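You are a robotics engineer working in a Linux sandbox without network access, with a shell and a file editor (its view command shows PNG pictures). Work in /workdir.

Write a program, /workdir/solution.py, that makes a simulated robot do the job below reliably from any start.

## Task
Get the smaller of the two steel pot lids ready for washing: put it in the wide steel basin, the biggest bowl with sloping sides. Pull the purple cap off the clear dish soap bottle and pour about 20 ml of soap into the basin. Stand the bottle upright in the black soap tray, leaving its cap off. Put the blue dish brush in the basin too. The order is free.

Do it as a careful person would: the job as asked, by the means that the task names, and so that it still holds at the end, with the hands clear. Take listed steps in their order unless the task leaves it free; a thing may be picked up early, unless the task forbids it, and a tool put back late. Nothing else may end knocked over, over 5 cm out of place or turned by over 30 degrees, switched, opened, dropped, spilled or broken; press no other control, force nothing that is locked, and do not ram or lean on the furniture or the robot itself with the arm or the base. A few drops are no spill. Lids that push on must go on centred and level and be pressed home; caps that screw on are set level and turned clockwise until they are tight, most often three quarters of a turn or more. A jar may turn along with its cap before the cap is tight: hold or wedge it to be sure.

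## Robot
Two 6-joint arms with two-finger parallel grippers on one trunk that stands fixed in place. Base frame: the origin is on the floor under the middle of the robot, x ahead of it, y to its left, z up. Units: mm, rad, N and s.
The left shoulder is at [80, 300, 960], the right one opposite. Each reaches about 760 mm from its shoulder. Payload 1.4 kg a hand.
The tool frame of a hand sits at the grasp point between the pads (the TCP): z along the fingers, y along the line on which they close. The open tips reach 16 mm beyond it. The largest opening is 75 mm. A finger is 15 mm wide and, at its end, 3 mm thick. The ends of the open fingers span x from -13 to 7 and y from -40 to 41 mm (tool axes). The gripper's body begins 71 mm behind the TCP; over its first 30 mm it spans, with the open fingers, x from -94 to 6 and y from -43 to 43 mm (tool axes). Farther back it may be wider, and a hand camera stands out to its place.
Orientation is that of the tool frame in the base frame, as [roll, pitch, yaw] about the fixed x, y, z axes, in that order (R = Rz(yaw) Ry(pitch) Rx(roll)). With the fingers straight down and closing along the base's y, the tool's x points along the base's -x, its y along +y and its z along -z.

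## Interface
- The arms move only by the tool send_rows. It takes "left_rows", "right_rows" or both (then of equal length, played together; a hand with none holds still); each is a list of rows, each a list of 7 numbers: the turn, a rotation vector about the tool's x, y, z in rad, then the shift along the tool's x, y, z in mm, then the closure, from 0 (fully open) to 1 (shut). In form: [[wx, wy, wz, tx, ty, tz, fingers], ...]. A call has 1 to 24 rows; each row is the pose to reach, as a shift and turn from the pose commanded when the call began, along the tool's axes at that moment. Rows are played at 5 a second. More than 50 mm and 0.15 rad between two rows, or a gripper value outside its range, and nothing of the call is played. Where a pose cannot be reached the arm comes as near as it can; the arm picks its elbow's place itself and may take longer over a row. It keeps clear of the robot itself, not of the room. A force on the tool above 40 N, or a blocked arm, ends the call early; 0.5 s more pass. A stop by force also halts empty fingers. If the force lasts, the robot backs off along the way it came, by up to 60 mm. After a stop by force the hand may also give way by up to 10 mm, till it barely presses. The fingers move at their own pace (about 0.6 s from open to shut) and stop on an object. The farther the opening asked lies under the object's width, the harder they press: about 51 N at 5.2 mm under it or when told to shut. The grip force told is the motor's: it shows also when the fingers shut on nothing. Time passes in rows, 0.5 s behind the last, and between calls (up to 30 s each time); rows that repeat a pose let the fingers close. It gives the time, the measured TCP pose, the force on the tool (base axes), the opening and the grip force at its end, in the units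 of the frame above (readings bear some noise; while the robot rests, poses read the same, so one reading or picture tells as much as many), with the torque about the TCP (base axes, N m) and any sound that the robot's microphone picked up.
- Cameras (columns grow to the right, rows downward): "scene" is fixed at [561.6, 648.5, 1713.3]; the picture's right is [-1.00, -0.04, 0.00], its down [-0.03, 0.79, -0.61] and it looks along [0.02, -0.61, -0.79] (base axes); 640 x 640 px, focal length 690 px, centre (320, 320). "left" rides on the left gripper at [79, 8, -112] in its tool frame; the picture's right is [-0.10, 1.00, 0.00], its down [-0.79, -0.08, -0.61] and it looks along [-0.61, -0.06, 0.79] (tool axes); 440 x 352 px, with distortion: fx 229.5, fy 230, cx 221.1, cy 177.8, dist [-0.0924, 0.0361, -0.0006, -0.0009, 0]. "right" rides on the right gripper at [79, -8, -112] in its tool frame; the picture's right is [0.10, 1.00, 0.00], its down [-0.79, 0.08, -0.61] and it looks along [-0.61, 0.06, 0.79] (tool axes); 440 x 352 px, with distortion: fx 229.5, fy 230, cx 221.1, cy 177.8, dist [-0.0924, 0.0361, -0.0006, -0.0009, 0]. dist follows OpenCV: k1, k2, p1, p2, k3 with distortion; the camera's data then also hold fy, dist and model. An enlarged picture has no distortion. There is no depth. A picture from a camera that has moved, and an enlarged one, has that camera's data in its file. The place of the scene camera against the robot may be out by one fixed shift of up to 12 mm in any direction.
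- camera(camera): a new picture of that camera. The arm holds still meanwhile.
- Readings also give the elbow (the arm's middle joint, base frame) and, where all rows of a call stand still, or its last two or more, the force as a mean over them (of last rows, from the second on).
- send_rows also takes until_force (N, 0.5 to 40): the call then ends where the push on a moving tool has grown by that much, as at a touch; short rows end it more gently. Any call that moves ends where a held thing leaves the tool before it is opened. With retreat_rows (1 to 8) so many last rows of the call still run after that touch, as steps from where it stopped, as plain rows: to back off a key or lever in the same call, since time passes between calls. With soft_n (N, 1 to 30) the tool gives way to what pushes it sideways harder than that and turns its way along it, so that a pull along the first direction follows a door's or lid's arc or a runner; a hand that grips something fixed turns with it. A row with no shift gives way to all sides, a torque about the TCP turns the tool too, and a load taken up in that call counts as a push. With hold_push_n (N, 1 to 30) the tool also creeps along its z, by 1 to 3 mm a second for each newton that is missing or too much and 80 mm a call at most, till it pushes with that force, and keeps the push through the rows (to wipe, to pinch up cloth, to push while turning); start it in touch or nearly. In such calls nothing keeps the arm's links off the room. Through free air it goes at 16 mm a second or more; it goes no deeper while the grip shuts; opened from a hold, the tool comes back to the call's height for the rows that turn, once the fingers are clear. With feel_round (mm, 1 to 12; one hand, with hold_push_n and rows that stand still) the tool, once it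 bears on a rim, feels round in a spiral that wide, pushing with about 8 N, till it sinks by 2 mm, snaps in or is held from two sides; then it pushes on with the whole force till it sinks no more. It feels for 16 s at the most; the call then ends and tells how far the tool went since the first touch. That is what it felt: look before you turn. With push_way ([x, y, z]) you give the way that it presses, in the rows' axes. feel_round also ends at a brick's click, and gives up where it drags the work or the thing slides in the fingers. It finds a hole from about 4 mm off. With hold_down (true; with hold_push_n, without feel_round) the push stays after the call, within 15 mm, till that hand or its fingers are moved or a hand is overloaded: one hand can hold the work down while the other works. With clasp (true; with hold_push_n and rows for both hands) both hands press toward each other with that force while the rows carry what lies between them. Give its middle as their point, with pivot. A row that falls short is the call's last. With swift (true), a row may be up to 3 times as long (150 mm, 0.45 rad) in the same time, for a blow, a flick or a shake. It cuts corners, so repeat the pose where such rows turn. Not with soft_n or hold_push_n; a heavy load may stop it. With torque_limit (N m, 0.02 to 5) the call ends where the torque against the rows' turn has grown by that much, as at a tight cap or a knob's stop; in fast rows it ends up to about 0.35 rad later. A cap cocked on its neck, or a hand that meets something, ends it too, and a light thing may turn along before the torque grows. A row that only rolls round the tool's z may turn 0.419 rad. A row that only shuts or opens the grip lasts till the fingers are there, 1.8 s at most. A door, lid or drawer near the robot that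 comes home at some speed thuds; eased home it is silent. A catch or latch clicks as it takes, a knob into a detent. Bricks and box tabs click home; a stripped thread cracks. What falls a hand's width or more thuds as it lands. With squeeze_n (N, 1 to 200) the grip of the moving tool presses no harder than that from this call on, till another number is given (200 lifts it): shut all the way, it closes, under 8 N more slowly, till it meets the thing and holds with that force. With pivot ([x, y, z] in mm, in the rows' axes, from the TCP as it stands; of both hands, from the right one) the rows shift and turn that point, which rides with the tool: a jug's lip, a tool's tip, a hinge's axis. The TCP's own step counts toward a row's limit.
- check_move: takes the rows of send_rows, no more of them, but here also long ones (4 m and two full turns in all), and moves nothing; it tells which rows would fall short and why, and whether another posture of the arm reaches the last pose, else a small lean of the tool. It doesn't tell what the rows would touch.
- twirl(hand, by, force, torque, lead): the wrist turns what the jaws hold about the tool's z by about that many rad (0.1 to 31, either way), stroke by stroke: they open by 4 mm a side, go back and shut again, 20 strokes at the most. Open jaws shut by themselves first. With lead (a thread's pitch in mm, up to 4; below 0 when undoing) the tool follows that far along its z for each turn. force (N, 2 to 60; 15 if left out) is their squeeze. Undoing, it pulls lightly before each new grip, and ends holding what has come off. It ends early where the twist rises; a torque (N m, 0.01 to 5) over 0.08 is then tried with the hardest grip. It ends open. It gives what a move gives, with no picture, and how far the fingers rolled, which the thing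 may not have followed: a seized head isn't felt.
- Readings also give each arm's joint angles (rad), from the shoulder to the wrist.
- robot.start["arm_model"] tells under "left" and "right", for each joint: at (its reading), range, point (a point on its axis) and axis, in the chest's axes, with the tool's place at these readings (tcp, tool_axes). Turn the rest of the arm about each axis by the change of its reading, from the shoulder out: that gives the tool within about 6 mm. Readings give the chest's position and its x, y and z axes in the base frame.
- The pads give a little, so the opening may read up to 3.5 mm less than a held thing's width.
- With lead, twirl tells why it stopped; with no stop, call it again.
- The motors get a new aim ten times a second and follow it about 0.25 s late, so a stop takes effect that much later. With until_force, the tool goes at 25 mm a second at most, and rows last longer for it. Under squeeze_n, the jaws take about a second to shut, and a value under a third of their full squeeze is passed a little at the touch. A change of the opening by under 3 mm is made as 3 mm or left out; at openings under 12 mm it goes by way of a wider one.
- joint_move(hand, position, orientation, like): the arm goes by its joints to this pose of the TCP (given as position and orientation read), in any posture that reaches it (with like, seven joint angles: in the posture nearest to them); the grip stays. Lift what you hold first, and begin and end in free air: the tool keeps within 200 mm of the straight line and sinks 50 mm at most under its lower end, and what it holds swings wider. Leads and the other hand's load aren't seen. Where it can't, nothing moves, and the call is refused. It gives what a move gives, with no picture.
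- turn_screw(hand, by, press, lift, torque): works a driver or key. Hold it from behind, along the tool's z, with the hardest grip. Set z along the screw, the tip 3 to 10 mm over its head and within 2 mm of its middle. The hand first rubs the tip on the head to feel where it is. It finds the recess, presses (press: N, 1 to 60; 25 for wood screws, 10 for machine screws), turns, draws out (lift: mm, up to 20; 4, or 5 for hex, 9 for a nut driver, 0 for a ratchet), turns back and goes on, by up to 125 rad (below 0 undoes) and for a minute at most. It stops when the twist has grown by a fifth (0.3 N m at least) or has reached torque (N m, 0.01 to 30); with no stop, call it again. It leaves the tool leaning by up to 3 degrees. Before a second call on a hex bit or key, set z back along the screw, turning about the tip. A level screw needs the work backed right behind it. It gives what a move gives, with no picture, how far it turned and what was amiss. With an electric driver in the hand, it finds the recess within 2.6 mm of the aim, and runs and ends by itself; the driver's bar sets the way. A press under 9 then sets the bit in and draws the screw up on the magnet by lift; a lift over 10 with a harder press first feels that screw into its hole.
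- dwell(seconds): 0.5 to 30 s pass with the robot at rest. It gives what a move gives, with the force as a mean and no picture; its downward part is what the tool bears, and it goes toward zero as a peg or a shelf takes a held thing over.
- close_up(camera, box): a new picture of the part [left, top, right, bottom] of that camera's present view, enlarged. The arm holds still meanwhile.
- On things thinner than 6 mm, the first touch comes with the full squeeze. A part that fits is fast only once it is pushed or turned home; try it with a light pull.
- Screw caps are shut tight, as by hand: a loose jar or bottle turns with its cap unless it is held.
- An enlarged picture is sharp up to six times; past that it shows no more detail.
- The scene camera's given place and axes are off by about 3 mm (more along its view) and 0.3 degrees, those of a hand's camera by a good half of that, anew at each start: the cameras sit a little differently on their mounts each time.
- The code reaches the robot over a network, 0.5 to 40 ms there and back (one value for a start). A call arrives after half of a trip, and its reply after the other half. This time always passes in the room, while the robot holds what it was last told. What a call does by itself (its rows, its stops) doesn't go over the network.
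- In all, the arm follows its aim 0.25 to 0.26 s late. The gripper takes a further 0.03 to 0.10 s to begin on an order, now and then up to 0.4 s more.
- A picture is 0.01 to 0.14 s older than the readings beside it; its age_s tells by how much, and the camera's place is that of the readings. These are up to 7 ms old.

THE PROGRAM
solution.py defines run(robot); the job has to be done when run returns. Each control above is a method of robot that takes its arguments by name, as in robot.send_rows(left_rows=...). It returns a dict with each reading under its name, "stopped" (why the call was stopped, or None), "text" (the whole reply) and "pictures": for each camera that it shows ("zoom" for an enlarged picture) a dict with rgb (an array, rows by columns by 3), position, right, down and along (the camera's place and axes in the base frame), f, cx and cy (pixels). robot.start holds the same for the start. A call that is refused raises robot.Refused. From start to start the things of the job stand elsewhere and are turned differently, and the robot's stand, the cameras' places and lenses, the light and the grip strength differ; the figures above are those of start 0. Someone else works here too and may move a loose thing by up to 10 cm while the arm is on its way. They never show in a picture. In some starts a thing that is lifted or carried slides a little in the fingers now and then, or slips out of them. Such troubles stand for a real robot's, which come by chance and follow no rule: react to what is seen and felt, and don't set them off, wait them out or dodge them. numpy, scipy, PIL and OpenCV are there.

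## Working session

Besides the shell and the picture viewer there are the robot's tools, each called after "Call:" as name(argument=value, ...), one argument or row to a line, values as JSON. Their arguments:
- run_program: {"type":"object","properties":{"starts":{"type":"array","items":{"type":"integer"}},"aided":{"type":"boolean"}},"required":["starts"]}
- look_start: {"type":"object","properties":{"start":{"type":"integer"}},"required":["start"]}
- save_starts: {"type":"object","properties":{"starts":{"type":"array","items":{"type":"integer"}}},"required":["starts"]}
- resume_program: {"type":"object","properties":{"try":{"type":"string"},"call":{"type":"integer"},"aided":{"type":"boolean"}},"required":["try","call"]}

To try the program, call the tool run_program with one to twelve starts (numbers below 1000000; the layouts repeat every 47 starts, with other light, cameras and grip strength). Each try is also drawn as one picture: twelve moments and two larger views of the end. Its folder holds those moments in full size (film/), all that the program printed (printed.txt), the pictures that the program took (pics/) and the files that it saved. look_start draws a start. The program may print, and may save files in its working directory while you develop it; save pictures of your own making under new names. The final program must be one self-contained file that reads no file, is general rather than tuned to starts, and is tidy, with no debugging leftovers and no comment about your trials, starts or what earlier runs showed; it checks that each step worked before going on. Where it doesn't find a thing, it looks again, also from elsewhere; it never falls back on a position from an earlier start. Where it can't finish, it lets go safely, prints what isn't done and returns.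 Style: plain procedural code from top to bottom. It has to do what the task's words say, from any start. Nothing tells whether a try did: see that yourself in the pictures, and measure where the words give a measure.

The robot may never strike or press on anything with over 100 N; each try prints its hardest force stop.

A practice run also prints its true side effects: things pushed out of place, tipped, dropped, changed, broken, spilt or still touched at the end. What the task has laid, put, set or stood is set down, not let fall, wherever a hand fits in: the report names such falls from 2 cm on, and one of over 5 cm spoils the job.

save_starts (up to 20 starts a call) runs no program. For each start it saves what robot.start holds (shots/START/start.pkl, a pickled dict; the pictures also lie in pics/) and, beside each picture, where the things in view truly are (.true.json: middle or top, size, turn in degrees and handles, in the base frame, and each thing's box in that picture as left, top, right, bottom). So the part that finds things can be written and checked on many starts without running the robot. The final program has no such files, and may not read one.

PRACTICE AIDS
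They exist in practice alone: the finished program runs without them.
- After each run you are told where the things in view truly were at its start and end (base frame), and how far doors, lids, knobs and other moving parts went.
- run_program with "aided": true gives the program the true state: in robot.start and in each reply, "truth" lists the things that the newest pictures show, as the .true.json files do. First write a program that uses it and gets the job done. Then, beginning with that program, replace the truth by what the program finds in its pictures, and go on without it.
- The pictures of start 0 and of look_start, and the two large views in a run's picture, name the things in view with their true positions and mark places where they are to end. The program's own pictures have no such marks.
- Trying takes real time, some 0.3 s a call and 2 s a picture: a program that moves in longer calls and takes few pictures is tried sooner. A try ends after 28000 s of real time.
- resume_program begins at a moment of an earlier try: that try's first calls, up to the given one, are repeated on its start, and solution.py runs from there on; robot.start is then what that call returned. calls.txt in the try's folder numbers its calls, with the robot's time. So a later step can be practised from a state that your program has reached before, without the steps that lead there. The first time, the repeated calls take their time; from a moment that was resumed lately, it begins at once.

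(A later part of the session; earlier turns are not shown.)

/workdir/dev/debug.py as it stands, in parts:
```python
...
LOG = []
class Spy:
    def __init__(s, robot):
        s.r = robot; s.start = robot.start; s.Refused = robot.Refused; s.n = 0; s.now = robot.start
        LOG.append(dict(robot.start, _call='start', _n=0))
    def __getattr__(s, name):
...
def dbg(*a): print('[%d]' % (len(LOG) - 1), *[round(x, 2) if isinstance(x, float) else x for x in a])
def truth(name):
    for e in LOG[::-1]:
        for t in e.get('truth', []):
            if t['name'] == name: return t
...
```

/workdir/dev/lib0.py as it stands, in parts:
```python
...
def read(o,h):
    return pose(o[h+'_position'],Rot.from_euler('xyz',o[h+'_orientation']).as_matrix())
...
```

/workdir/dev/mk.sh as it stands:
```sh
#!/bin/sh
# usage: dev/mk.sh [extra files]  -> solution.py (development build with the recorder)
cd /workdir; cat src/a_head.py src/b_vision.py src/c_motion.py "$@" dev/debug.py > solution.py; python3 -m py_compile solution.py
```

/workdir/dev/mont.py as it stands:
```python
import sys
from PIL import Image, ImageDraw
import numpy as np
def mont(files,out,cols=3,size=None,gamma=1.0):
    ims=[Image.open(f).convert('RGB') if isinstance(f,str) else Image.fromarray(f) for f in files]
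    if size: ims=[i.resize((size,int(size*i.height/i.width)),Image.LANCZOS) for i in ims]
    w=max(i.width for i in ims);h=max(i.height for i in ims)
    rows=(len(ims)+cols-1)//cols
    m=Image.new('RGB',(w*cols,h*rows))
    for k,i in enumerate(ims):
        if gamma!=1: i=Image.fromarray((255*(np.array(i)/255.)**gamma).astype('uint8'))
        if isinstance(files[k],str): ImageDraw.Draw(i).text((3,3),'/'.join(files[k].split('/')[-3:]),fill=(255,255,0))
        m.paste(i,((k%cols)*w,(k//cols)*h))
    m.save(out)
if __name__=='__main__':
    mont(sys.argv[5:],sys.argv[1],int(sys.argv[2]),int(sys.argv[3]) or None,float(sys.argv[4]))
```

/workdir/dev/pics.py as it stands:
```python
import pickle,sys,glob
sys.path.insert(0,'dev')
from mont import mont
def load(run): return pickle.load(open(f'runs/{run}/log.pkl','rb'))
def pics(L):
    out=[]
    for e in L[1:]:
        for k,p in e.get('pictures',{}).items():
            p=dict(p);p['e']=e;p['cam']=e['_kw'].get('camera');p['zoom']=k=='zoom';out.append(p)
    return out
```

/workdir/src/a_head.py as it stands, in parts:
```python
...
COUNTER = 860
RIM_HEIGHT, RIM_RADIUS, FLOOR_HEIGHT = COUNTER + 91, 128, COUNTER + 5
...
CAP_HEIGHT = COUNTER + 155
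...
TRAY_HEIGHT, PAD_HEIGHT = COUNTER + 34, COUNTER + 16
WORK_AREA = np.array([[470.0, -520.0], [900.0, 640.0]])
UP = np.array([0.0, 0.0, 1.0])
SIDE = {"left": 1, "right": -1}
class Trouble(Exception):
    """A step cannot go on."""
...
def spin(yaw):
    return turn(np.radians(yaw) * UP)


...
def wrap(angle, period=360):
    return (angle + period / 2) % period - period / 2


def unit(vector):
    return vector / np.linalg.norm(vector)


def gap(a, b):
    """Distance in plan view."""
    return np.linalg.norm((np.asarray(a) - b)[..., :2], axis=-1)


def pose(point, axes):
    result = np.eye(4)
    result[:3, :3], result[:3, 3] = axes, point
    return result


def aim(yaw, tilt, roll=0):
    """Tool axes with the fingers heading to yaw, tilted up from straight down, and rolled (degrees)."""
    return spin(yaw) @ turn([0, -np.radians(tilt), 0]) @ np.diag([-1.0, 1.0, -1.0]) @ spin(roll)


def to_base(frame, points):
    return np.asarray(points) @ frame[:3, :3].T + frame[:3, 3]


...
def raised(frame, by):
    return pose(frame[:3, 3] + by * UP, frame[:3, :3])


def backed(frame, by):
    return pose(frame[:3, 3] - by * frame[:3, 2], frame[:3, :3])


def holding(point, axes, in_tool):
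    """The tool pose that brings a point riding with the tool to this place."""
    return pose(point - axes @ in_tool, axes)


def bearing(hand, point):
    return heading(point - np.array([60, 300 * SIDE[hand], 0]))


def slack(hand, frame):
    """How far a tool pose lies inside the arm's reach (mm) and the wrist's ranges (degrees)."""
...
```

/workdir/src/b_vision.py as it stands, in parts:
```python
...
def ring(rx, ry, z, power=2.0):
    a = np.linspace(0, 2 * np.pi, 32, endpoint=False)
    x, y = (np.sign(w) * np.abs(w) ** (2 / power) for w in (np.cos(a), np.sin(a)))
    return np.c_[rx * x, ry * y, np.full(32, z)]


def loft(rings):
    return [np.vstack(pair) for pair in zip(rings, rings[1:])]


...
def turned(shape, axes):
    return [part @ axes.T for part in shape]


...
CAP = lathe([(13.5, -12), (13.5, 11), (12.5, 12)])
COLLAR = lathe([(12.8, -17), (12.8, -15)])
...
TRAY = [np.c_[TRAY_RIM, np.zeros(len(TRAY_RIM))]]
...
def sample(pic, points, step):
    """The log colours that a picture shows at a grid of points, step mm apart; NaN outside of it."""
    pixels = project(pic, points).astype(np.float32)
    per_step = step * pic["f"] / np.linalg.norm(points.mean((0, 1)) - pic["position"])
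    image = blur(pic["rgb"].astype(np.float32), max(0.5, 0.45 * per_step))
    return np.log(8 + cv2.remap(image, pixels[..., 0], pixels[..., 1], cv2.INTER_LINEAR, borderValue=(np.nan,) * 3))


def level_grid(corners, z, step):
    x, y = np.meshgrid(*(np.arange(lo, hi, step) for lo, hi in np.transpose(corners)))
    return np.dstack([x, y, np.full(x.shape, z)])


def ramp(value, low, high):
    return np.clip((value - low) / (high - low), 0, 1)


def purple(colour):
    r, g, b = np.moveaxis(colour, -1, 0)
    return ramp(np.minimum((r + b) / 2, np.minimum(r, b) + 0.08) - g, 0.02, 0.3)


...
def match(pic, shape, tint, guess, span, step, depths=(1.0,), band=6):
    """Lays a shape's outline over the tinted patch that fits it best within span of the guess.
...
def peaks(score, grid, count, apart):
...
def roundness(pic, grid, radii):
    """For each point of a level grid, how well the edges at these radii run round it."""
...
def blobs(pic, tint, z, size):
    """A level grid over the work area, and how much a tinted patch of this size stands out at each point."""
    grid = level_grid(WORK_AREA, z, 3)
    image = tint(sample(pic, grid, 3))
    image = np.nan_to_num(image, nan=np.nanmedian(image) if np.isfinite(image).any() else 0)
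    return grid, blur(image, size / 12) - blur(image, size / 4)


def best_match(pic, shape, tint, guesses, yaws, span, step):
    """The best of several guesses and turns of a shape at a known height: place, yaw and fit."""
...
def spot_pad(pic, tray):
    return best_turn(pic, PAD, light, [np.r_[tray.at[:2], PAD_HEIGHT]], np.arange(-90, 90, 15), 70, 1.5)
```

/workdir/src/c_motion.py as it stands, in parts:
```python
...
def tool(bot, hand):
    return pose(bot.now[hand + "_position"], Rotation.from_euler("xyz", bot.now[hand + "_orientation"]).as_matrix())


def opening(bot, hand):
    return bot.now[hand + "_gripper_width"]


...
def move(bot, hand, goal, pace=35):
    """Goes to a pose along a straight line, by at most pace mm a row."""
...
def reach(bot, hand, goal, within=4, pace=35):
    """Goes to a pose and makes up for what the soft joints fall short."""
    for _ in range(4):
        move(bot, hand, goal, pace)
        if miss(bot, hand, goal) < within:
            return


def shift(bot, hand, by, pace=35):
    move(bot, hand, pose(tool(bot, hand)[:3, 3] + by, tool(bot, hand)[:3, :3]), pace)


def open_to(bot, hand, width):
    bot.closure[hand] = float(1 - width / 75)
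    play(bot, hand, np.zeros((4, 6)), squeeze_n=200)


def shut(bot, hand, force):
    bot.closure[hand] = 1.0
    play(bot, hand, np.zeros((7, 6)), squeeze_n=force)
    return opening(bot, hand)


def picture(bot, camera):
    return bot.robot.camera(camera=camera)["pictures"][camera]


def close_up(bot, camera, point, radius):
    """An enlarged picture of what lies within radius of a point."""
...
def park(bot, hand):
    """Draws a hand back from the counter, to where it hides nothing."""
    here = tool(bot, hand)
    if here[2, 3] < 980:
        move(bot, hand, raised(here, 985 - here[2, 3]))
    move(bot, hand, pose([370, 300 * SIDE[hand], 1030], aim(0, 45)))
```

```bash
cd /workdir; cat > dev/t10.py <<'E'
import sys,pickle,json,time
exec(open('src/a_head.py').read()+open('src/b_vision.py').read())
np.set_printoptions(precision=2,suppress=True,linewidth=200)
def d1(c): return 1-ramp(c.mean(-1),3.2,4.0)
for i in [ 1,8,10,19,21,22,24,29,30,34,35,36,39,47,48]:
    s=pickle.load(open(f'shots/{i}/start.pkl','rb'));p=s['pictures']['scene']
    T={t['name']:t for t in json.load(open(f'shots/{i}/pics/000_scene.true.json'))['things']}
    c=np.array(T['soap tray']['centre'][:2])
    grid, score = blobs(p, d1, TRAY_HEIGHT, 200)
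    pk=peaks(score, grid, 3, 150)
    f=best_match(p, TRAY, d1, [np.r_[c,894]], [0], 30, 5)
    g=best_match(p, TRAY, d1, [pk[0][0]], np.arange(-180,180,15), 120, 5)
    print(i,[((a[:2]-c).round().tolist(),round(b,2)) for a,b in pk],(f.at[:2]-c).round(),round(f.fit,2),(g.at[:2]-c).round(),g.yaw,round(g.fit,2))
E
python3 dev/t10.py
```

```text
1 [([-137.0, 45.0], 0.32), ([79.0, -39.0], 0.29), ([-155.0, 789.0], 0.24)] [3. 2.] 0.43 [-1.  1.] 165 0.58
8 [([-67.0, -41.0], 0.38), ([77.0, 1.0], 0.28), ([44.0, 487.0], 0.19)] [-7.  0.] 0.54 [-7. -6.] -150 0.59
10 [([-70.0, -42.0], 0.38), ([80.0, -36.0], 0.24), ([14.0, 99.0], 0.17)] [ 0. -6.] 0.56 [  5. -14.] -150 0.55
19 [([-86.0, 2.0], 0.45), ([55.0, 56.0], 0.24), ([88.0, 305.0], 0.15)] [-2.  4.] 0.64 [8. 8.] -15 0.65
21 [([-67.0, -52.0], 0.37), ([83.0, -37.0], 0.29), ([17.0, 98.0], 0.18)] [ -2. -10.] 0.55 [  0. -17.] -150 0.61
22 [([-59.0, -35.0], 0.4), ([91.0, -47.0], 0.25), ([67.0, 484.0], 0.17)] [15. -6.] 0.56 [ 21. -21.] -165 0.55
24 [([-205.0, 784.0], 0.48), ([-76.0, -32.0], 0.34), ([86.0, 52.0], 0.28)] [1. 2.] 0.47 [-253.  794.] -165 0.44
29 [([-155.0, 738.0], 0.36), ([-92.0, -27.0], 0.34), ([97.0, 36.0], 0.31)] [3. 5.] 0.48 [-301.  668.] 45 0.43
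30 [([-61.0, 10.0], 0.45), ([89.0, 4.0], 0.24), ([86.0, 301.0], 0.17)] [ 0. -3.] 0.63 [11.  1.] -15 0.61
34 [([-82.0, -17.0], 0.36), ([65.0, -47.0], 0.3), ([-205.0, 751.0], 0.3)] [ 2. -1.] 0.53 [-12.  -4.] 165 0.56
35 [([-66.0, -26.0], 0.38), ([51.0, 82.0], 0.25), ([-255.0, 379.0], 0.17)] [-7. 19.] 0.47 [-5. 12.] -150 0.61
36 [([-205.0, 601.0], 0.46), ([-205.0, -20.0], 0.33), ([92.0, 40.0], 0.27)] [26. -3.] 0.44 [-219.  634.] -120 0.44
39 [([-98.0, -2.0], 0.38), ([82.0, -2.0], 0.3), ([274.0, 907.0], 0.23)] [-1.  6.] 0.57 [ 4. -4.] -165 0.58
47 [([-205.0, 693.0], 0.52), ([-67.0, -30.0], 0.37), ([104.0, 21.0], 0.28)] [18. -1.] 0.58 [-253.  568.] -150 0.34
48 [([-74.0, -12.0], 0.35), ([94.0, 285.0], 0.24), ([64.0, 48.0], 0.23)] [ 4. -9.] 0.56 [ 13. -11.] 150 0.62
```

```bash
cd /workdir; cat > src/d_find.py <<'E'


# ---------------------------------------------------------------- looking for things

SPOTTERS = {"basin": (spot_basin, 0.42), "cap": (spot_cap, 0.55), "lid": (spot_lid, 0.42), "brush": (spot_brush, 0.52),
            "tray": (spot_tray, 0.4)}


def find(bot, name):
    """Finds a thing with the scene camera."""
    spot, least = SPOTTERS[name]
    found = spot(picture(bot, "scene"))
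    dbg("find", name, found.at, found.yaw, found.fit)
    if found.fit < least:
        raise Trouble(f"the {name} is not to be seen")
    return found


def sight(bot, hand, shape, tint, guess, size, span):
    """Finds a thing of this size with a hand's camera, within span of the guess; its outline tells how far it is."""
    pic = close_up(bot, hand, guess, size + span)
    play = np.clip(1.2 * span / np.linalg.norm(guess - pic["position"]), 0.08, 0.2)
    rough, _ = match(pic, shape, tint, guess, span, size / 20, 1 + play * np.linspace(-1, 1, 5), band=4)
    place, fit = match(pic, shape, tint, rough, 4, size / 45, np.linspace(0.92, 1.08, 7), band=5)
    dbg("sight", place, place - guess, fit)
    if fit < 0.45:
        raise Trouble("a thing is not where it was")
    return place


def bottle_turn(bot, cap):
    """The heading of the bottle's long side, from the outline of the soap in it."""
    foot = cap - (CAP_HEIGHT - COUNTER) * UP
    pic = close_up(bot, "right", foot + 20 * UP, 60)

    def fit(yaw, fill):
        soap = loft([ring(29, 19, 0, 2.7), ring(31.5, 21, 3, 2.7), ring(31.5, 21, fill, 2.7)])
        return match(pic, turned(soap, spin(yaw)), purple, foot, 25, 1, (0.94, 0.98, 1.02, 1.06), band=4)[1], yaw, fill

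    _, yaw, fill = max(fit(yaw, fill) for yaw in range(-90, 90, 15) for fill in (14, 21, 30, 42))
    best = max(fit(yaw + more, fill * factor) for more in (-8, -4, 0, 4, 8) for factor in (0.85, 1, 1.15))
    dbg("turn", best, truth("dish soap bottle"))
    return best[1]


def sight_basin(pic, guess):
    """The middle of the basin's rim as a hand's camera sees it from above; its size tells how far it is."""
    tries = []
    for z in RIM_HEIGHT + np.arange(-30, 31, 6):
        grid = level_grid([guess[:2] - 70, guess[:2] + 70], z, 2.5)
        tries += peaks(roundness(pic, grid, [RIM_RADIUS]), grid, 1, 0)
    at, fit = max(tries, key=lambda found: found[1])
    dbg("basin", at, at - guess, fit)
    if fit < 0.4:
        raise Trouble("the basin is not where it was")
    return at


def puddle(pic, rim):
    """The soap on the basin's floor in ml, from the area that it covers."""
    grid = level_grid([rim[:2] - 90, rim[:2] + 90], rim[2] - (RIM_HEIGHT - FLOOR_HEIGHT), 1)
    wet = (np.nan_to_num(purple(sample(pic, grid, 1))) > 0.4) & (gap(grid, rim) < 86)
    return wet.sum() * PUDDLE_DEPTH / 1000
E
cat > src/e_bottle.py <<'E'


# ---------------------------------------------------------------- the bottle

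def take_bottle(bot):
    """Grips the bottle under its shoulder with the right hand, and lifts it clear of the basin."""
    basin, seen = find(bot, "basin").at, find(bot, "cap").at
    reach(bot, "right", pose(seen + [-150, -10, 15], aim(5, 45)), 12)
    cap = sight(bot, "right", CAP + COLLAR, purple, seen, 20, 45)
    lengthwise = bottle_turn(bot, cap)
    yaw = wrap(lengthwise - 10, 90) + 10
    across = abs(wrap(lengthwise - yaw, 180)) > 45
    axes = aim(np.clip(yaw, -22, 40), BOTTLE_TILT)
    open_to(bot, "right", 75 if across else 62)
    for back in (85, 40):
        reach(bot, "right", backed(holding(cap, axes, CAP_IN_HAND), back), 5, 25)
        cap = sight(bot, "right", CAP + COLLAR, purple, cap, 20, 22)
    reach(bot, "right", holding(cap, axes, CAP_IN_HAND), 3, 12)
    width = shut(bot, "right", 30)
    dbg("bottle width", width)
    if not 37 < width < 66:
        raise Trouble("the bottle is not in the hand")
    grip = tool(bot, "right")
    bottle = SimpleNamespace(width=shut(bot, "right", 200), height=grip[2, 3], offset=(cap - seen) * [1, 1, 0])
    move(bot, "right", raised(grip, 50), 15)
    move(bot, "right", pose(grip[:3, 3] + 20 * unit((cap - basin) * [1, 1, 0]) + [-50, 0, 125], axes), 25)
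    return bottle


def pull_cap(bot):
    """The left hand pulls the cap off the bottle, which the right hand holds in front of the trunk."""
    move(bot, "right", pose([440, -60, 1075], aim(45, BOTTLE_TILT)))
    reach(bot, "right", pose([440, -20, 990], aim(75, BOTTLE_TILT)), 6)
    cap, axes, in_hand = to_base(tool(bot, "right"), CAP_IN_HAND), aim(-75, 62), np.array([2, 0, 6])
    open_to(bot, "left", 50)
    for back, span in ((100, 45), (40, 20)):
        reach(bot, "left", backed(holding(cap, axes, in_hand), back), 5)
        cap = sight(bot, "left", CAP + COLLAR, purple, cap, 20, span)
    reach(bot, "left", holding(cap, axes, in_hand), 2.5, 12)
    width = shut(bot, "left", 200)
    dbg("cap width", width)
    picture(bot, "left")
    if not 22 < width < 30:
        raise Trouble("the cap is not in the hand")
    apart = tool(bot, "left")[2, 3] - tool(bot, "right")[2, 3]
    for _ in range(6):
        rows = {hand + "_rows": [[0, 0, 0, *map(float, SIDE[hand] * k * 5 * UP @ tool(bot, hand)[:3, :3]), 1] for k in (1, 2, 3)]
                for hand in SIDE}
        bot.now = bot.robot.send_rows(**rows)
        dbg("pull", tool(bot, "left")[2, 3] - tool(bot, "right")[2, 3] - apart, opening(bot, "left"), opening(bot, "right"), bot.now["left_wrist_force"])
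        if tool(bot, "left")[2, 3] - tool(bot, "right")[2, 3] > apart + 45:
            break
    move(bot, "left", backed(raised(tool(bot, "left"), 10), 90))


def lower(bot, hand, floor):
    """Lets a hand down until what it holds has come to rest, near the tool height floor."""
    goal = tool(bot, hand)
    goal[2, 3] = floor + 15
    reach(bot, hand, goal, 4, 15)
    sunk = []
    while tool(bot, hand)[2, 3] > floor - 25 and (len(sunk) < 3 or sum(sunk[-2:]) > 4):
        before = tool(bot, hand)[2, 3]
        shift(bot, hand, -7 * UP, 3)
        sunk.append(before - tool(bot, hand)[2, 3])
    dbg("lower", tool(bot, hand)[2, 3] - floor, np.array(sunk))
    return tool(bot, hand)[2, 3] - floor


def put_cap_down(bot):
    """Stands the cap on the counter beside the basin, as near to the robot as the brush's head lies."""
    basin, brush = find(bot, "basin").at, find(bot, "brush").at
    spot = np.array([brush[0] + 15, basin[1] + 140, COUNTER + 12])
    goal = holding(spot, aim(0, 62), np.array([2, 0, 6]))
    move(bot, "left", pose([450, spot[1], 1030], aim(0, 62)))
    reach(bot, "left", raised(goal, 60), 6)
    lower(bot, "left", goal[2, 3] + 8)
    open_to(bot, "left", 50)
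    move(bot, "left", raised(backed(tool(bot, "left"), 60), 30), 20)


def pour(bot):
    """Tips the bottle over the basin, a little at a time, while the left hand's camera measures the puddle."""
    basin = find(bot, "basin").at
    ahead = bearing("left", basin)
    place = basin + spin(ahead) @ [-130, 110, 165]
    open_to(bot, "left", 75)
    move(bot, "left", pose(place + [-60, 0, 0], aim(ahead, 60)))
    reach(bot, "left", pose(place, aim(ahead, 58, -110)), 12)
    rim = sight_basin(picture(bot, "left"), basin)
    yaw = bearing("right", basin) - 12
    mouth = np.r_[basin[:2], RIM_HEIGHT + 75] + spin(yaw) @ [0, -25, 0]
    while slack("right", holding(mouth, aim(yaw, 90, -105), MOUTH_IN_HAND)) < 8:
        mouth -= spin(yaw + 12) @ [3, 0, 0]
    dbg("mouth", mouth - basin)
    here = tool(bot, "right")
    move(bot, "right", raised(here, 1085 - here[2, 3]))
    near = pose(np.r_[mouth[:2], 1095] + spin(yaw) @ [-70, -70, 0], aim(yaw, 80, -20))
    move(bot, "right", near)
    move(bot, "right", holding(mouth + spin(yaw) @ [-25, -15, 60], aim(yaw, 90, -60), MOUTH_IN_HAND), 25)
    reach(bot, "right", holding(mouth + 22 * UP, aim(yaw, 90, -80), MOUTH_IN_HAND), 5, 15)
    poured, tipped = 0, 80
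    while poured < 18 and tipped < 117:
        more = 2.5 if poured < 0.5 else np.clip((20 - poured) / 6, 0.7, 2.5)
        tipped += more
        play(bot, "right", [[0, 0, -np.radians(more), 0, 0, 0]] * (12 if poured > 0.5 else 6), pivot=[-44, 0, 0])
        poured = puddle(close_up(bot, "left", rim - 86 * UP, 105), rim)
        dbg("pour", tipped, float(np.degrees(np.arccos(tool(bot, "right")[2, :3] @ unit(MOUTH_IN_HAND)))), poured, (truth("dish soap bottle") or {}).get("tilt"))
    picture(bot, "scene")
    move(bot, "right", holding(mouth + spin(yaw) @ [-25, -15, 60], aim(yaw, 90, -60), MOUTH_IN_HAND))
    move(bot, "right", near)
    move(bot, "right", pose([450, -150, 1085], aim(20, BOTTLE_TILT)))
    dbg("poured", puddle(close_up(bot, "left", rim - 86 * UP, 105), rim))
    move(bot, "left", pose(place + [-60, 0, 0], aim(ahead, 60)))
    park(bot, "left")


def stand_bottle(bot, bottle):
    """Stands the bottle on the tray's bare floor, beside the pad."""
    move(bot, "right", pose([350, -150, 1050], aim(20, BOTTLE_TILT)))
    tray = find(bot, "tray")
    pad = spot_pad(close_up(bot, "scene", tray.at, 200), tray)
    dbg("pad", pad.at, pad.yaw, pad.fit, truth("scouring pad"))
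    spot = pad.at + spin(tray.yaw) @ [-84, -5, 0] + bottle.offset
    goal = holding(np.r_[spot[:2], CAP_HEIGHT], aim(tray.yaw + 35, BOTTLE_TILT), CAP_IN_HAND)
    goal[2, 3] = bottle.height + 3
    move(bot, "right", raised(goal, 90))
    reach(bot, "right", raised(goal, 50), 4, 20)
    lower(bot, "right", goal[2, 3])
    open_to(bot, "right", 75)
    move(bot, "right", backed(tool(bot, "right"), 60), 15)
    picture(bot, "right")
    park(bot, "right")
E
python3 - <<'E'
s=open('/workdir/src/a_head.py').read()
s=s.replace('WORK_AREA =','PUDDLE_DEPTH = 1.9\nBOTTLE_TILT = 68\nCAP_IN_HAND, MOUTH_IN_HAND = np.array([-57.0, 0, -16.5]), np.array([-65.0, 0, -20])\nWORK_AREA =')
open('/workdir/src/a_head.py','w').write(s)
E
cat > dev/x2.py <<'E'


def run(robot):
    bot = SimpleNamespace(robot=robot, now=robot.start, closure={"left": 0.0, "right": 0.0})
    bot.first = {hand: tool(bot, hand) for hand in SIDE}
    for hand in SIDE: park(bot, hand)
    bottle = take_bottle(bot)
    pull_cap(bot)
    put_cap_down(bot)
    pour(bot)
    stand_bottle(bot, bottle)
E
sed -i 's/^def dbg.*/def dbg(*a): print("[%d]" % (len(LOG) - 1), *[round(float(x), 2) if isinstance(x, float) else (x["centre"], x.get("yaw")) if isinstance(x, dict) else np.round(x, 2) if isinstance(x, tuple) else x for x in a])/' dev/debug.py
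dev/mk.sh src/d_find.py src/e_bottle.py dev/x2.py
```

```text
(no output)
```

Call:
run_program(
  starts=[0,35],
  aided=true,
)

```text
start 0: the program ran to its end; ended at 150 s after 119 calls; force stops 0; side effects: none; picture: runs/013_start0/film.png
truly, at the start (base frame, mm): small steel lid middle [653.0, 311.0, 887.0], turned -163.0 degrees; steel basin middle [690.0, 60.0, 905.0], turned -180.0 degrees; dish soap bottle middle [650.0, -120.0, 942.0], turned 180.0 degrees; black soap tray top [670.0, -320.0, 863.0], turned 180.0 degrees; dish brush middle [670.0, -180.0, 880.0], turned -180.0 degrees; soap tray middle [675.0, -319.0, 877.0], turned 180.0 degrees; scouring pad middle [696.0, -329.0, 870.0]; bottle cap middle [650.0, -120.0, 1015.0], turned 180.0 degrees
truly, at the end (base frame, mm): small steel lid middle [653.0, 311.0, 887.0], turned -163.0 degrees; steel basin middle [690.0, 60.0, 905.0], turned -180.0 degrees; dish soap bottle middle [619.0, -328.0, 945.0], turned -151.0 degrees; black soap tray top [670.0, -320.0, 863.0], turned -180.0 degrees; dish brush middle [670.0, -180.0, 880.0], turned -180.0 degrees; bottle cap middle [610.0, 194.0, 872.0], turned -34.0 degrees; soap tray middle [675.0, -320.0, 877.0], turned -180.0 degrees; scouring pad middle [696.0, -329.0, 870.0]; kitchen scale tare button middle [614.0, 625.0, 879.0], slid to -0.0 (shut 0.0, open 2.0)
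truly, parts that move: top drawer slides from 0 (shut) to 515 (open) mm: -0 at the start, -0 to -0 on the way, -0 at the end; second drawer slides from 0 (shut) to 515 (open) mm: 0 at the start, 0 to 0 on the way, 0 at the end; right low cupboard door turns from 0 (shut) to 108 (open) degrees: 0 at the start, 0 to 0 on the way, 0 at the end; kitchen scale tare button slides from 0 (shut) to 2 (open) mm: -0 at the start, -0 to -0 on the way, -0 at the end
[5] find basin [692.  56. 951.] 0 0.88
[6] find cap [ 651.1 -125.6 1015. ] 0 0.92
[8] sight [ 658.3 -117.  1014.3] [ 7.1  8.6 -0.7] 0.68
[9] turn [ 0.8  7.  21. ] ([650.0, -120.0, 942.0], 180.0)
[13] sight [ 658.4 -117.9 1017.2] [ 0.1 -0.8  2.9] 0.59
[15] sight [ 658.1 -115.6 1017.6] [-0.3  2.2  0.4] 0.63
[17] bottle width 42.0
[25] sight [ 425.6  -27.3 1049.3] [-11.1 -12.   -2.9] 0.81
[28] sight [ 427.2  -30.3 1049.9] [ 1.6 -3.   0.5] 0.79
[33] cap width 24.1
[35] pull 1.5 23.8 41.2 [-4.5, 7.0, -5.5]
[36] pull 3.2 23.8 41.2 [-6.5, 8.6, -10.3]
[37] pull 57.6 23.8 41.2 [-1.3, 2.7, -4.7]
[39] find basin [692.  56. 951.] 0 0.88
[40] find brush [ 576.9 -188.2  889. ] 2.0 0.96
[50] lower -10.48 [6.9 6.3 8.6 2.7 0.9]
[53] find basin [692.  56. 951.] 0 0.87
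[57] basin [709.5  61.  933. ] [ 17.5   5.  -18. ] 0.45
[57] mouth [  7.5 -23.9  75. ]
[64] pour 82.5 82.7 0.0 81
[66] pour 85.0 84.95 0.0 83
[68] pour 87.5 87.38 0.0 86
[70] pour 90.0 89.68 0.0 88
[72] pour 92.5 92.25 0.0 90
[74] pour 95.0 94.44 0.0 92
[76] pour 97.5 96.96 0.0 95
[78] pour 100.0 99.59 0.0 97
[80] pour 102.5 101.9 0.0 99
[82] pour 105.0 104.41 1.16 102
[84] pour 107.5 106.79 5.17 104
[86] pour 109.97 108.99 9.11 106
[88] pour 111.79 110.67 11.36 107
[90] pour 113.23 112.09 11.38 109
[92] pour 114.66 113.37 11.46 110
[94] pour 116.09 114.87 11.21 111
[96] pour 117.55 116.08 10.89 112
[101] poured 10.48
[105] find tray [ 679.3 -323.3  894. ] 0.0 0.59
[106] pad [ 696.5 -335.8  876. ] -3.0 0.83 ([696.0, -329.0, 870.0], None)
[114] lower -3.2 [6.5 7.8 3.6 0.1]

start 35: the program ran to its end; ended at 149 s after 119 calls; force stops 0; side effects: none; picture: runs/013_start35/film.png
truly, at the start (base frame, mm): small steel lid middle [680.0, 432.0, 887.0], turned 114.0 degrees; steel basin middle [755.0, 154.0, 905.0], turned 83.0 degrees; dish soap bottle middle [655.0, -43.0, 942.0], turned 10.0 degrees; black soap tray top [720.0, -270.0, 863.0], turned 180.0 degrees; dish brush middle [720.0, -130.0, 880.0], turned -180.0 degrees; soap tray middle [725.0, -269.0, 877.0], turned 180.0 degrees; scouring pad middle [746.0, -279.0, 870.0]; kitchen scale tare button middle [664.0, 675.0, 879.0], slid to -0.0 (shut 0.0, open 2.0); bottle cap middle [655.0, -43.0, 1015.0], turned 10.0 degrees
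truly, at the end (base frame, mm): small steel lid middle [680.0, 432.0, 887.0], turned 114.0 degrees; steel basin middle [755.0, 154.0, 905.0], turned 83.0 degrees; dish soap bottle middle [659.0, -311.0, 945.0], turned 60.0 degrees; black soap tray top [720.0, -270.0, 863.0], turned -180.0 degrees; dish brush middle [720.0, -130.0, 880.0], turned -180.0 degrees; bottle cap middle [632.0, 307.0, 872.0], turned 153.0 degrees; soap tray middle [725.0, -270.0, 877.0], turned -180.0 degrees; scouring pad middle [746.0, -279.0, 870.0]
truly, parts that move: kitchen scale tare button slides from 0 (shut) to 2 (open) mm: -0 at the start, -0 to -0 on the way, -0 at the end; top drawer slides from 0 (shut) to 515 (open) mm: -0 at the start, -0 to -0 on the way, -0 at the end; second drawer slides from 0 (shut) to 515 (open) mm: 0 at the start, 0 to 0 on the way, 0 at the end; right low cupboard door turns from 0 (shut) to 108 (open) degrees: 0 at the start, 0 to 0 on the way, 0 at the end
[5] find basin [746. 160. 951.] 0 0.86
[6] find cap [ 644.2  -43.6 1015. ] 0 0.83
[8] sight [ 664.1  -53.  1008.9] [20.  -9.3 -6.1] 0.82
[9] turn [ 0.9  4.  21. ] ([655.0, -43.0, 942.0], 10.0)
[12] sight [ 666.1  -49.5 1012.2] [2.  3.5 3.3] 0.68
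[14] sight [ 664.2  -47.6 1012.8] [-1.9  1.8  0.7] 0.69
[17] bottle width 42.5
[25] sight [ 444.8  -24.3 1056.3] [ 4.2 -9.6  6.3] 0.87
[28] sight [ 443.4  -30.6 1058.3] [-1.4 -6.3  2. ] 0.86
[31] cap width 25.0
[33] pull 19.6 25.0 42.1 [-5.7, 2.3, -3.8]
[34] pull 56.1 25.0 42.1 [-3.5, 2.2, -2.4]
[36] find basin [746. 160. 951.] 0 0.86
[37] find brush [ 615.7 -127.2  889. ] 2.0 0.92
[45] lower 0.12 [3.3 7.4 0.4 0.6]
[48] find basin [746. 160. 951.] 0 0.85
[52] basin [768.5 165.  963. ] [22.5  5.  12. ] 0.44
[52] mouth [-55.5 -66.6  75. ]
[61] pour 82.5 82.46 0.0 80
[63] pour 85.0 84.81 0.0 83
[65] pour 87.5 87.14 0.0 85
[67] pour 90.0 89.66 0.0 87
[69] pour 92.5 91.85 0.0 89
[71] pour 95.0 94.34 0.0 92
[73] pour 97.5 96.74 0.0 94
[75] pour 100.0 99.31 0.0 97
[77] pour 102.5 101.86 0.0 99
[79] pour 105.0 104.09 1.06 102
[81] pour 107.5 106.26 5.2 104
[83] pour 109.97 108.91 7.42 106
[85] pour 112.06 110.79 8.89 108
[87] pour 113.91 112.78 8.9 110
[89] pour 115.77 114.34 8.82 112
[91] pour 117.63 114.81 8.62 112
[96] poured 8.44
[100] find tray [ 708.3 -228.9  894. ] 21.0 0.47
[101] pad [ 741.5 -275.9  876. ] -96.0 0.68 ([746.0, -279.0, 870.0], None)
[114] lower -2.8 [9.  3.4 4.1 0.7 0.6]
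```

```bash
cd /workdir; python3 - <<'E'
import sys;sys.path.insert(0,'dev')
from pics import *
ims=[]
for s,ns in ((0,(57,82,86,96,101,97)),(35,(52,79,83,91,96,92))):
    P={p['e']['_n']:p for p in pics(load(f'013_start{s}'))}
    ims+=[P[n]['rgb'] if P[n]['cam']!='scene' else P[n]['rgb'][100:452,100:540] for n in ns]
mont(ims,'view/a.png',3,440,0.8)
E
```

```text
(no output)
```

View /workdir/view/a.png

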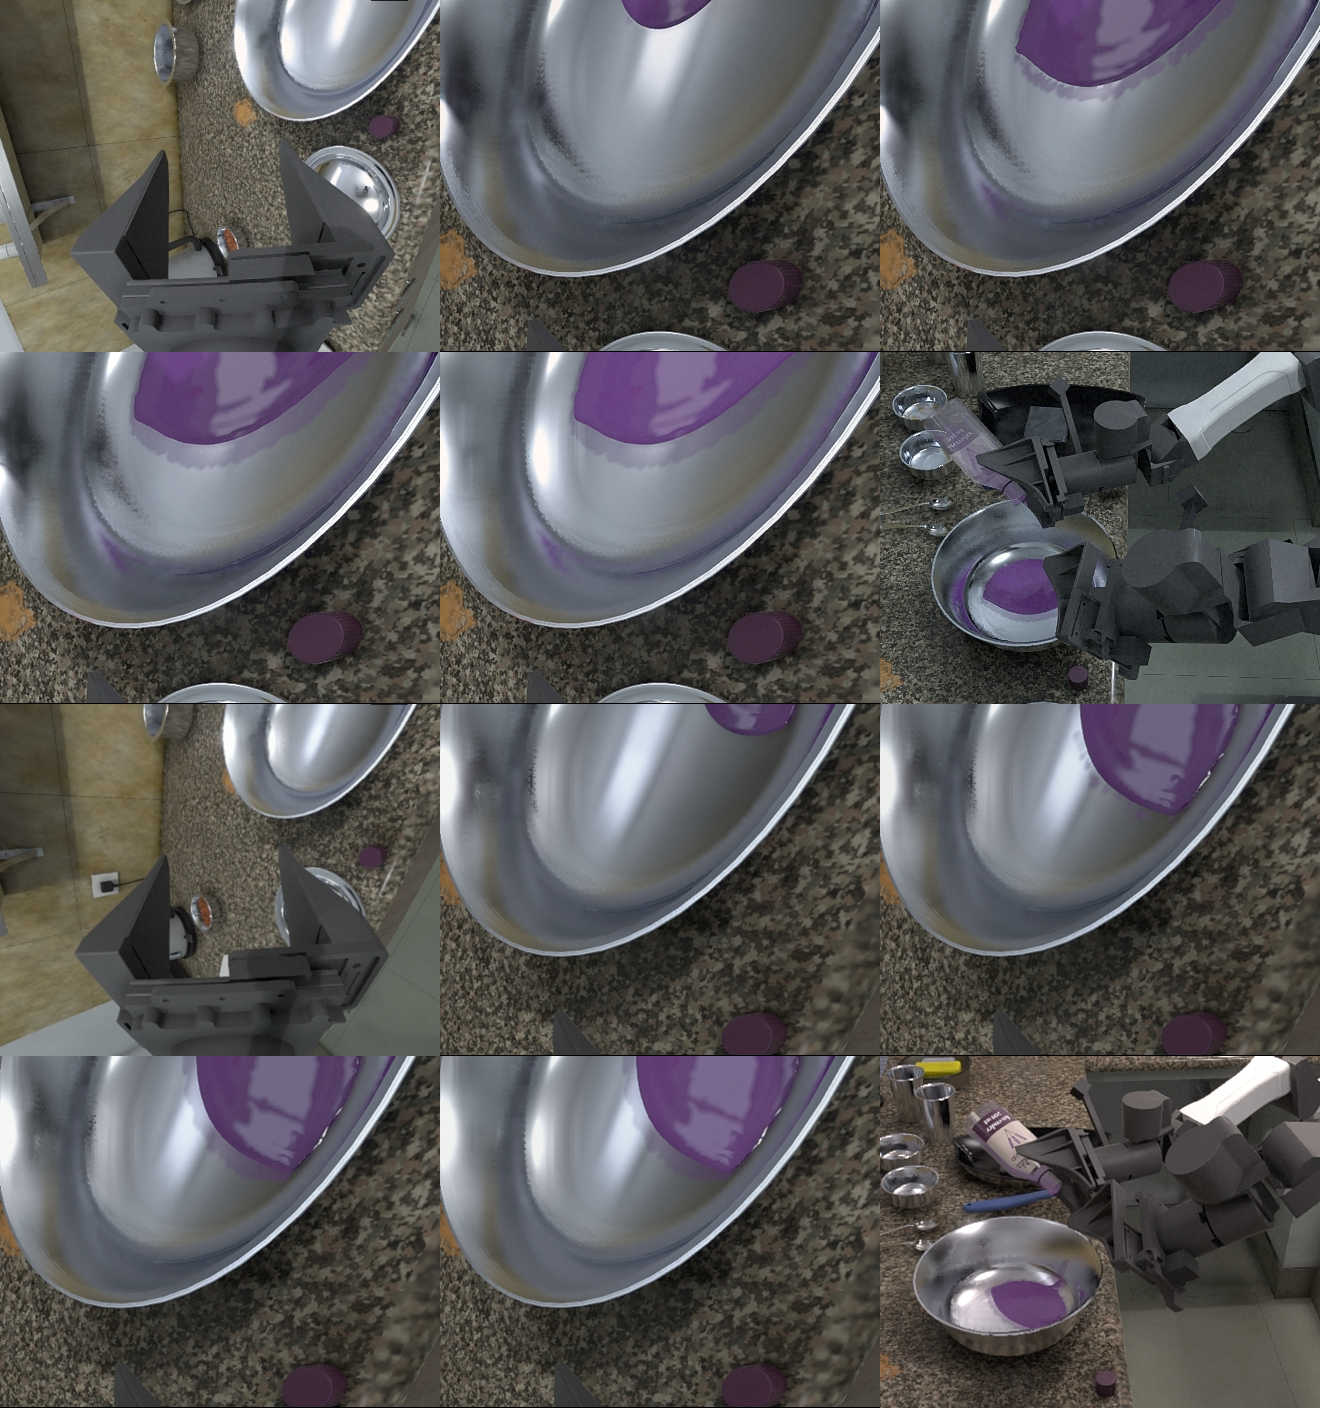

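```bash
cd /workdir; python3 - <<'E'
s=open('dev/debug.py').read()
s=s.replace("        LOG.append(dict(robot.start, _call='start', _n=0))","""        if len(s.start.get('pictures', {})) < 3:
            s.start = dict(s.start); s.start.update({k: v for k, v in robot.dwell(seconds=0.5).items() if k != 'pictures'})
            s.start['pictures'] = {c: robot.camera(camera=c)['pictures'][c] for c in ('scene', 'left', 'right')}
            s.now = s.start
        LOG.append(dict(s.start, _call='start', _n=0))""")
open('dev/debug.py','w').write(s)
E
cat > dev/x3.py <<'E'


def run(robot):
    bot = SimpleNamespace(robot=robot, now=robot.start, closure={"left": 0.0, "right": 1.0})
    bot.first = {hand: tool(bot, hand) for hand in SIDE}
    park(bot, "left")
    robot.close_up(camera="right", box=[140, 0, 300, 128])
    move(bot, "right", raised(tool(bot, "right"), 100))
    move(bot, "right", pose([560, -170, 1090], aim(10, 80, -20)))
    mouth = np.array([660, -112, 1000])
    move(bot, "right", holding(mouth + [0, 0, 60], aim(10, 90, -60), MOUTH_IN_HAND))
    reach(bot, "right", holding(mouth + [0, 0, 20], aim(10, 90, -80), MOUTH_IN_HAND))
    reach(bot, "right", holding(mouth + [0, 0, 0], aim(10, 90, -106), MOUTH_IN_HAND), 4, 8)
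    robot.dwell(seconds=8)
    close_up(bot, "scene", mouth - [0, 0, 100], 150)
    dbg(truth("dish soap bottle")["tilt"])
    move(bot, "right", holding(mouth + [0, 0, 60], aim(10, 90, -60), MOUTH_IN_HAND))
    reach(bot, "right", pose([440, -20, 1080], aim(75, BOTTLE_TILT)))
    robot.dwell(seconds=15)
    robot.close_up(camera="right", box=[140, 0, 300, 128])
E
dev/mk.sh src/d_find.py src/e_bottle.py dev/x3.py
```

```text
(no output)
```

Call:
resume_program(
  try="013_start0",
  call=52,
  aided=true,
)

```text
start 0: the program ran to its end; ended at 108 s after 19 calls; force stops 0; side effects: spilled 18 ml or g; dish soap is still touched; something was spilt; picture: runs/014_start0/film.png
truly, at the start (base frame, mm): small steel lid middle [653.0, 311.0, 887.0], turned -163.0 degrees; steel basin middle [690.0, 60.0, 905.0], turned -180.0 degrees; dish soap bottle middle [650.0, -120.0, 942.0], turned 180.0 degrees; black soap tray top [670.0, -320.0, 863.0], turned 180.0 degrees; dish brush middle [670.0, -180.0, 880.0], turned -180.0 degrees; soap tray middle [675.0, -319.0, 877.0], turned 180.0 degrees; scouring pad middle [696.0, -329.0, 870.0]; bottle cap middle [650.0, -120.0, 1015.0], turned 180.0 degrees
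truly, at the end (base frame, mm): small steel lid middle [653.0, 311.0, 887.0], turned -163.0 degrees; steel basin middle [690.0, 60.0, 905.0], turned -180.0 degrees; dish soap bottle middle [431.0, -29.0, 1069.0], turned -111.0 degrees; black soap tray top [670.0, -320.0, 863.0], turned 180.0 degrees; dish brush middle [670.0, -180.0, 880.0], turned -180.0 degrees; bottle cap middle [610.0, 194.0, 872.0], turned -34.0 degrees; soap tray middle [675.0, -319.0, 877.0], turned 180.0 degrees; kitchen scale tare button middle [614.0, 625.0, 879.0], slid to -0.0 (shut 0.0, open 2.0)
truly, parts that move: top drawer slides from 0 (shut) to 515 (open) mm: -0 at the start, -0 to -0 on the way, -0 at the end; second drawer slides from 0 (shut) to 515 (open) mm: 0 at the start, 0 to 0 on the way, 0 at the end; right low cupboard door turns from 0 (shut) to 108 (open) degrees: 0 at the start, 0 to 0 on the way, 0 at the end; kitchen scale tare button slides from 0 (shut) to 2 (open) mm: -0 at the start, -0 to -0 on the way, -0 at the end
[11] 102
```

```bash
cd /workdir; python3 - <<'E'
import sys;sys.path.insert(0,'dev')
from pics import *
exec(open('src/a_head.py').read()+open('src/b_vision.py').read())
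P=pics(load('014_start0'))
ims=[p['rgb'] for p in P]
def rect(p,c,z):
    g=level_grid([np.array(c)-110,np.array(c)+110],z,.625);return np.nan_to_num(np.exp(sample(p,g,.625))-8).clip(0,255).astype('uint8')
ims[1]=rect(P[1],[660,-112],860)
for s,n,c in ((0,97,(690,60)),(35,92,(755,154))):
    p=[p for p in pics(load(f'013_start{s}')) if p['e']['_n']==n][0];ims.append(rect(p,c,866))
mont(ims,'view/a.png',3,None,0.8)
E
```

```text
(no output)
```

View /workdir/view/a.png

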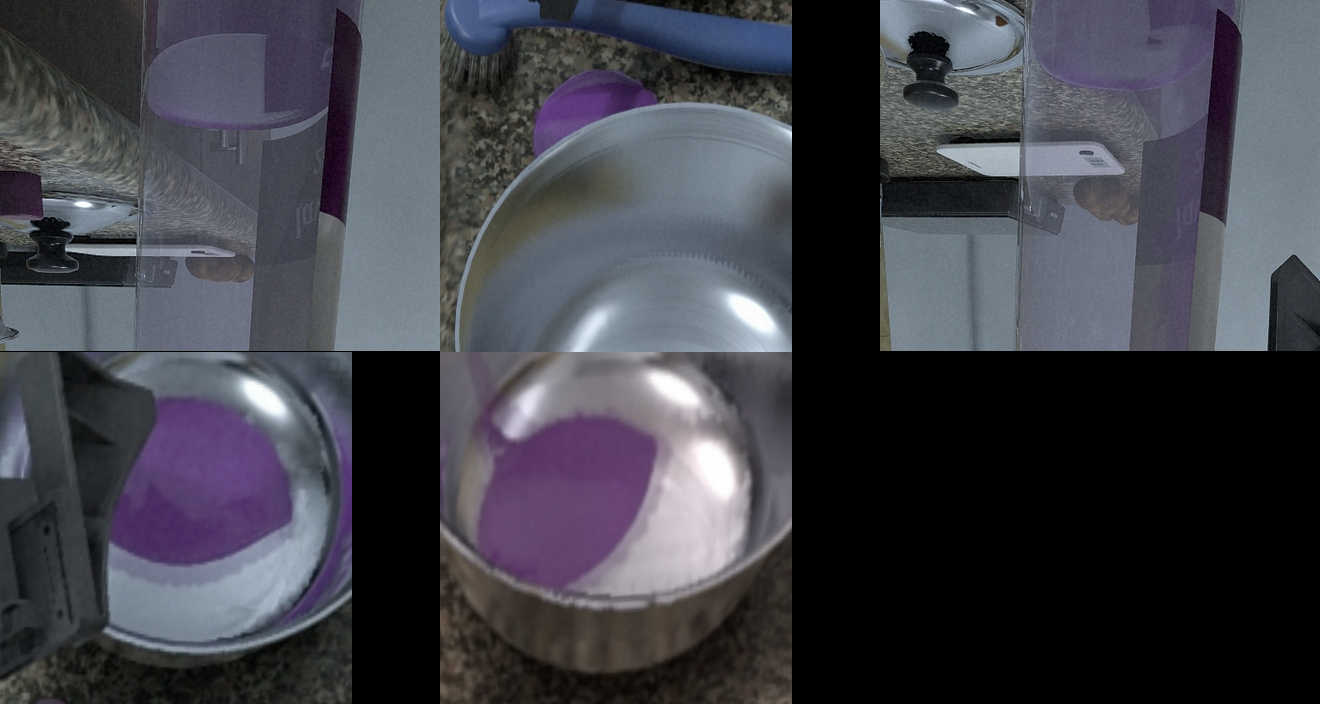

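```bash
cd /workdir; python3 - <<'E'
s=open('src/e_bottle.py').read()
s=s.replace("[-130, 110, 165]","[-120, 35, 180]").replace("aim(ahead, 58, -110)","aim(ahead, 55, 108)")
s=s.replace("poured, tipped = 0, 80","poured, tipped = 0, 90\n    play(bot, 'right', [[0, 0, -np.radians(5 * k), 0, 0, 0] for k in (1, 2)], pivot=[-44, 0, 0])")
s=s.replace("more = 2.5 if poured < 0.5 else np.clip((20 - poured) / 6, 0.7, 2.5)","more = 2.5 if poured < 0.1 else 1.5")
s=s.replace("while poured < 18 and tipped < 117:","while poured < 24 and tipped < 117:")
s=s.replace("(12 if poured > 0.5 else 6)","18")
s=s.replace('    picture(bot, "scene")\n    move(bot, "right", holding(mouth + spin(yaw) @ [-25','    bot.robot.dwell(seconds=20)\n    dbg("later", puddle(close_up(bot, "left", rim - 86 * UP, 105), rim))\n    move(bot, "right", holding(mouth + spin(yaw) @ [-25')
open('src/e_bottle.py','w').write(s)
E
sed -i 's/^PUDDLE_DEPTH = 1.9/PUDDLE_DEPTH = 2.4/' src/a_head.py; dev/mk.sh src/d_find.py src/e_bottle.py dev/x2.py
cat > dev/rep.py <<'E'
import sys,glob,re
for f in sorted(glob.glob(f'runs/{sys.argv[1]}*/printed.txt')):
    print(f);print(''.join(l for l in open(f) if len(sys.argv)<3 or re.search(sys.argv[2],l)))
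E
python3 - <<'E'
s=open('/workdir/dev/debug.py').read()
s=s.replace('def dbg(*a): print(','_out = open("dbg.txt", "w")\ndef dbg(*a): print(').replace('else x for x in a])','else x for x in a], file=_out, flush=True)')
open('/workdir/dev/debug.py','w').write(s)
E
sed -i 's/printed.txt/dbg.txt/' dev/rep.py; dev/mk.sh src/d_find.py src/e_bottle.py dev/x2.py
```

```text
(no output)
```

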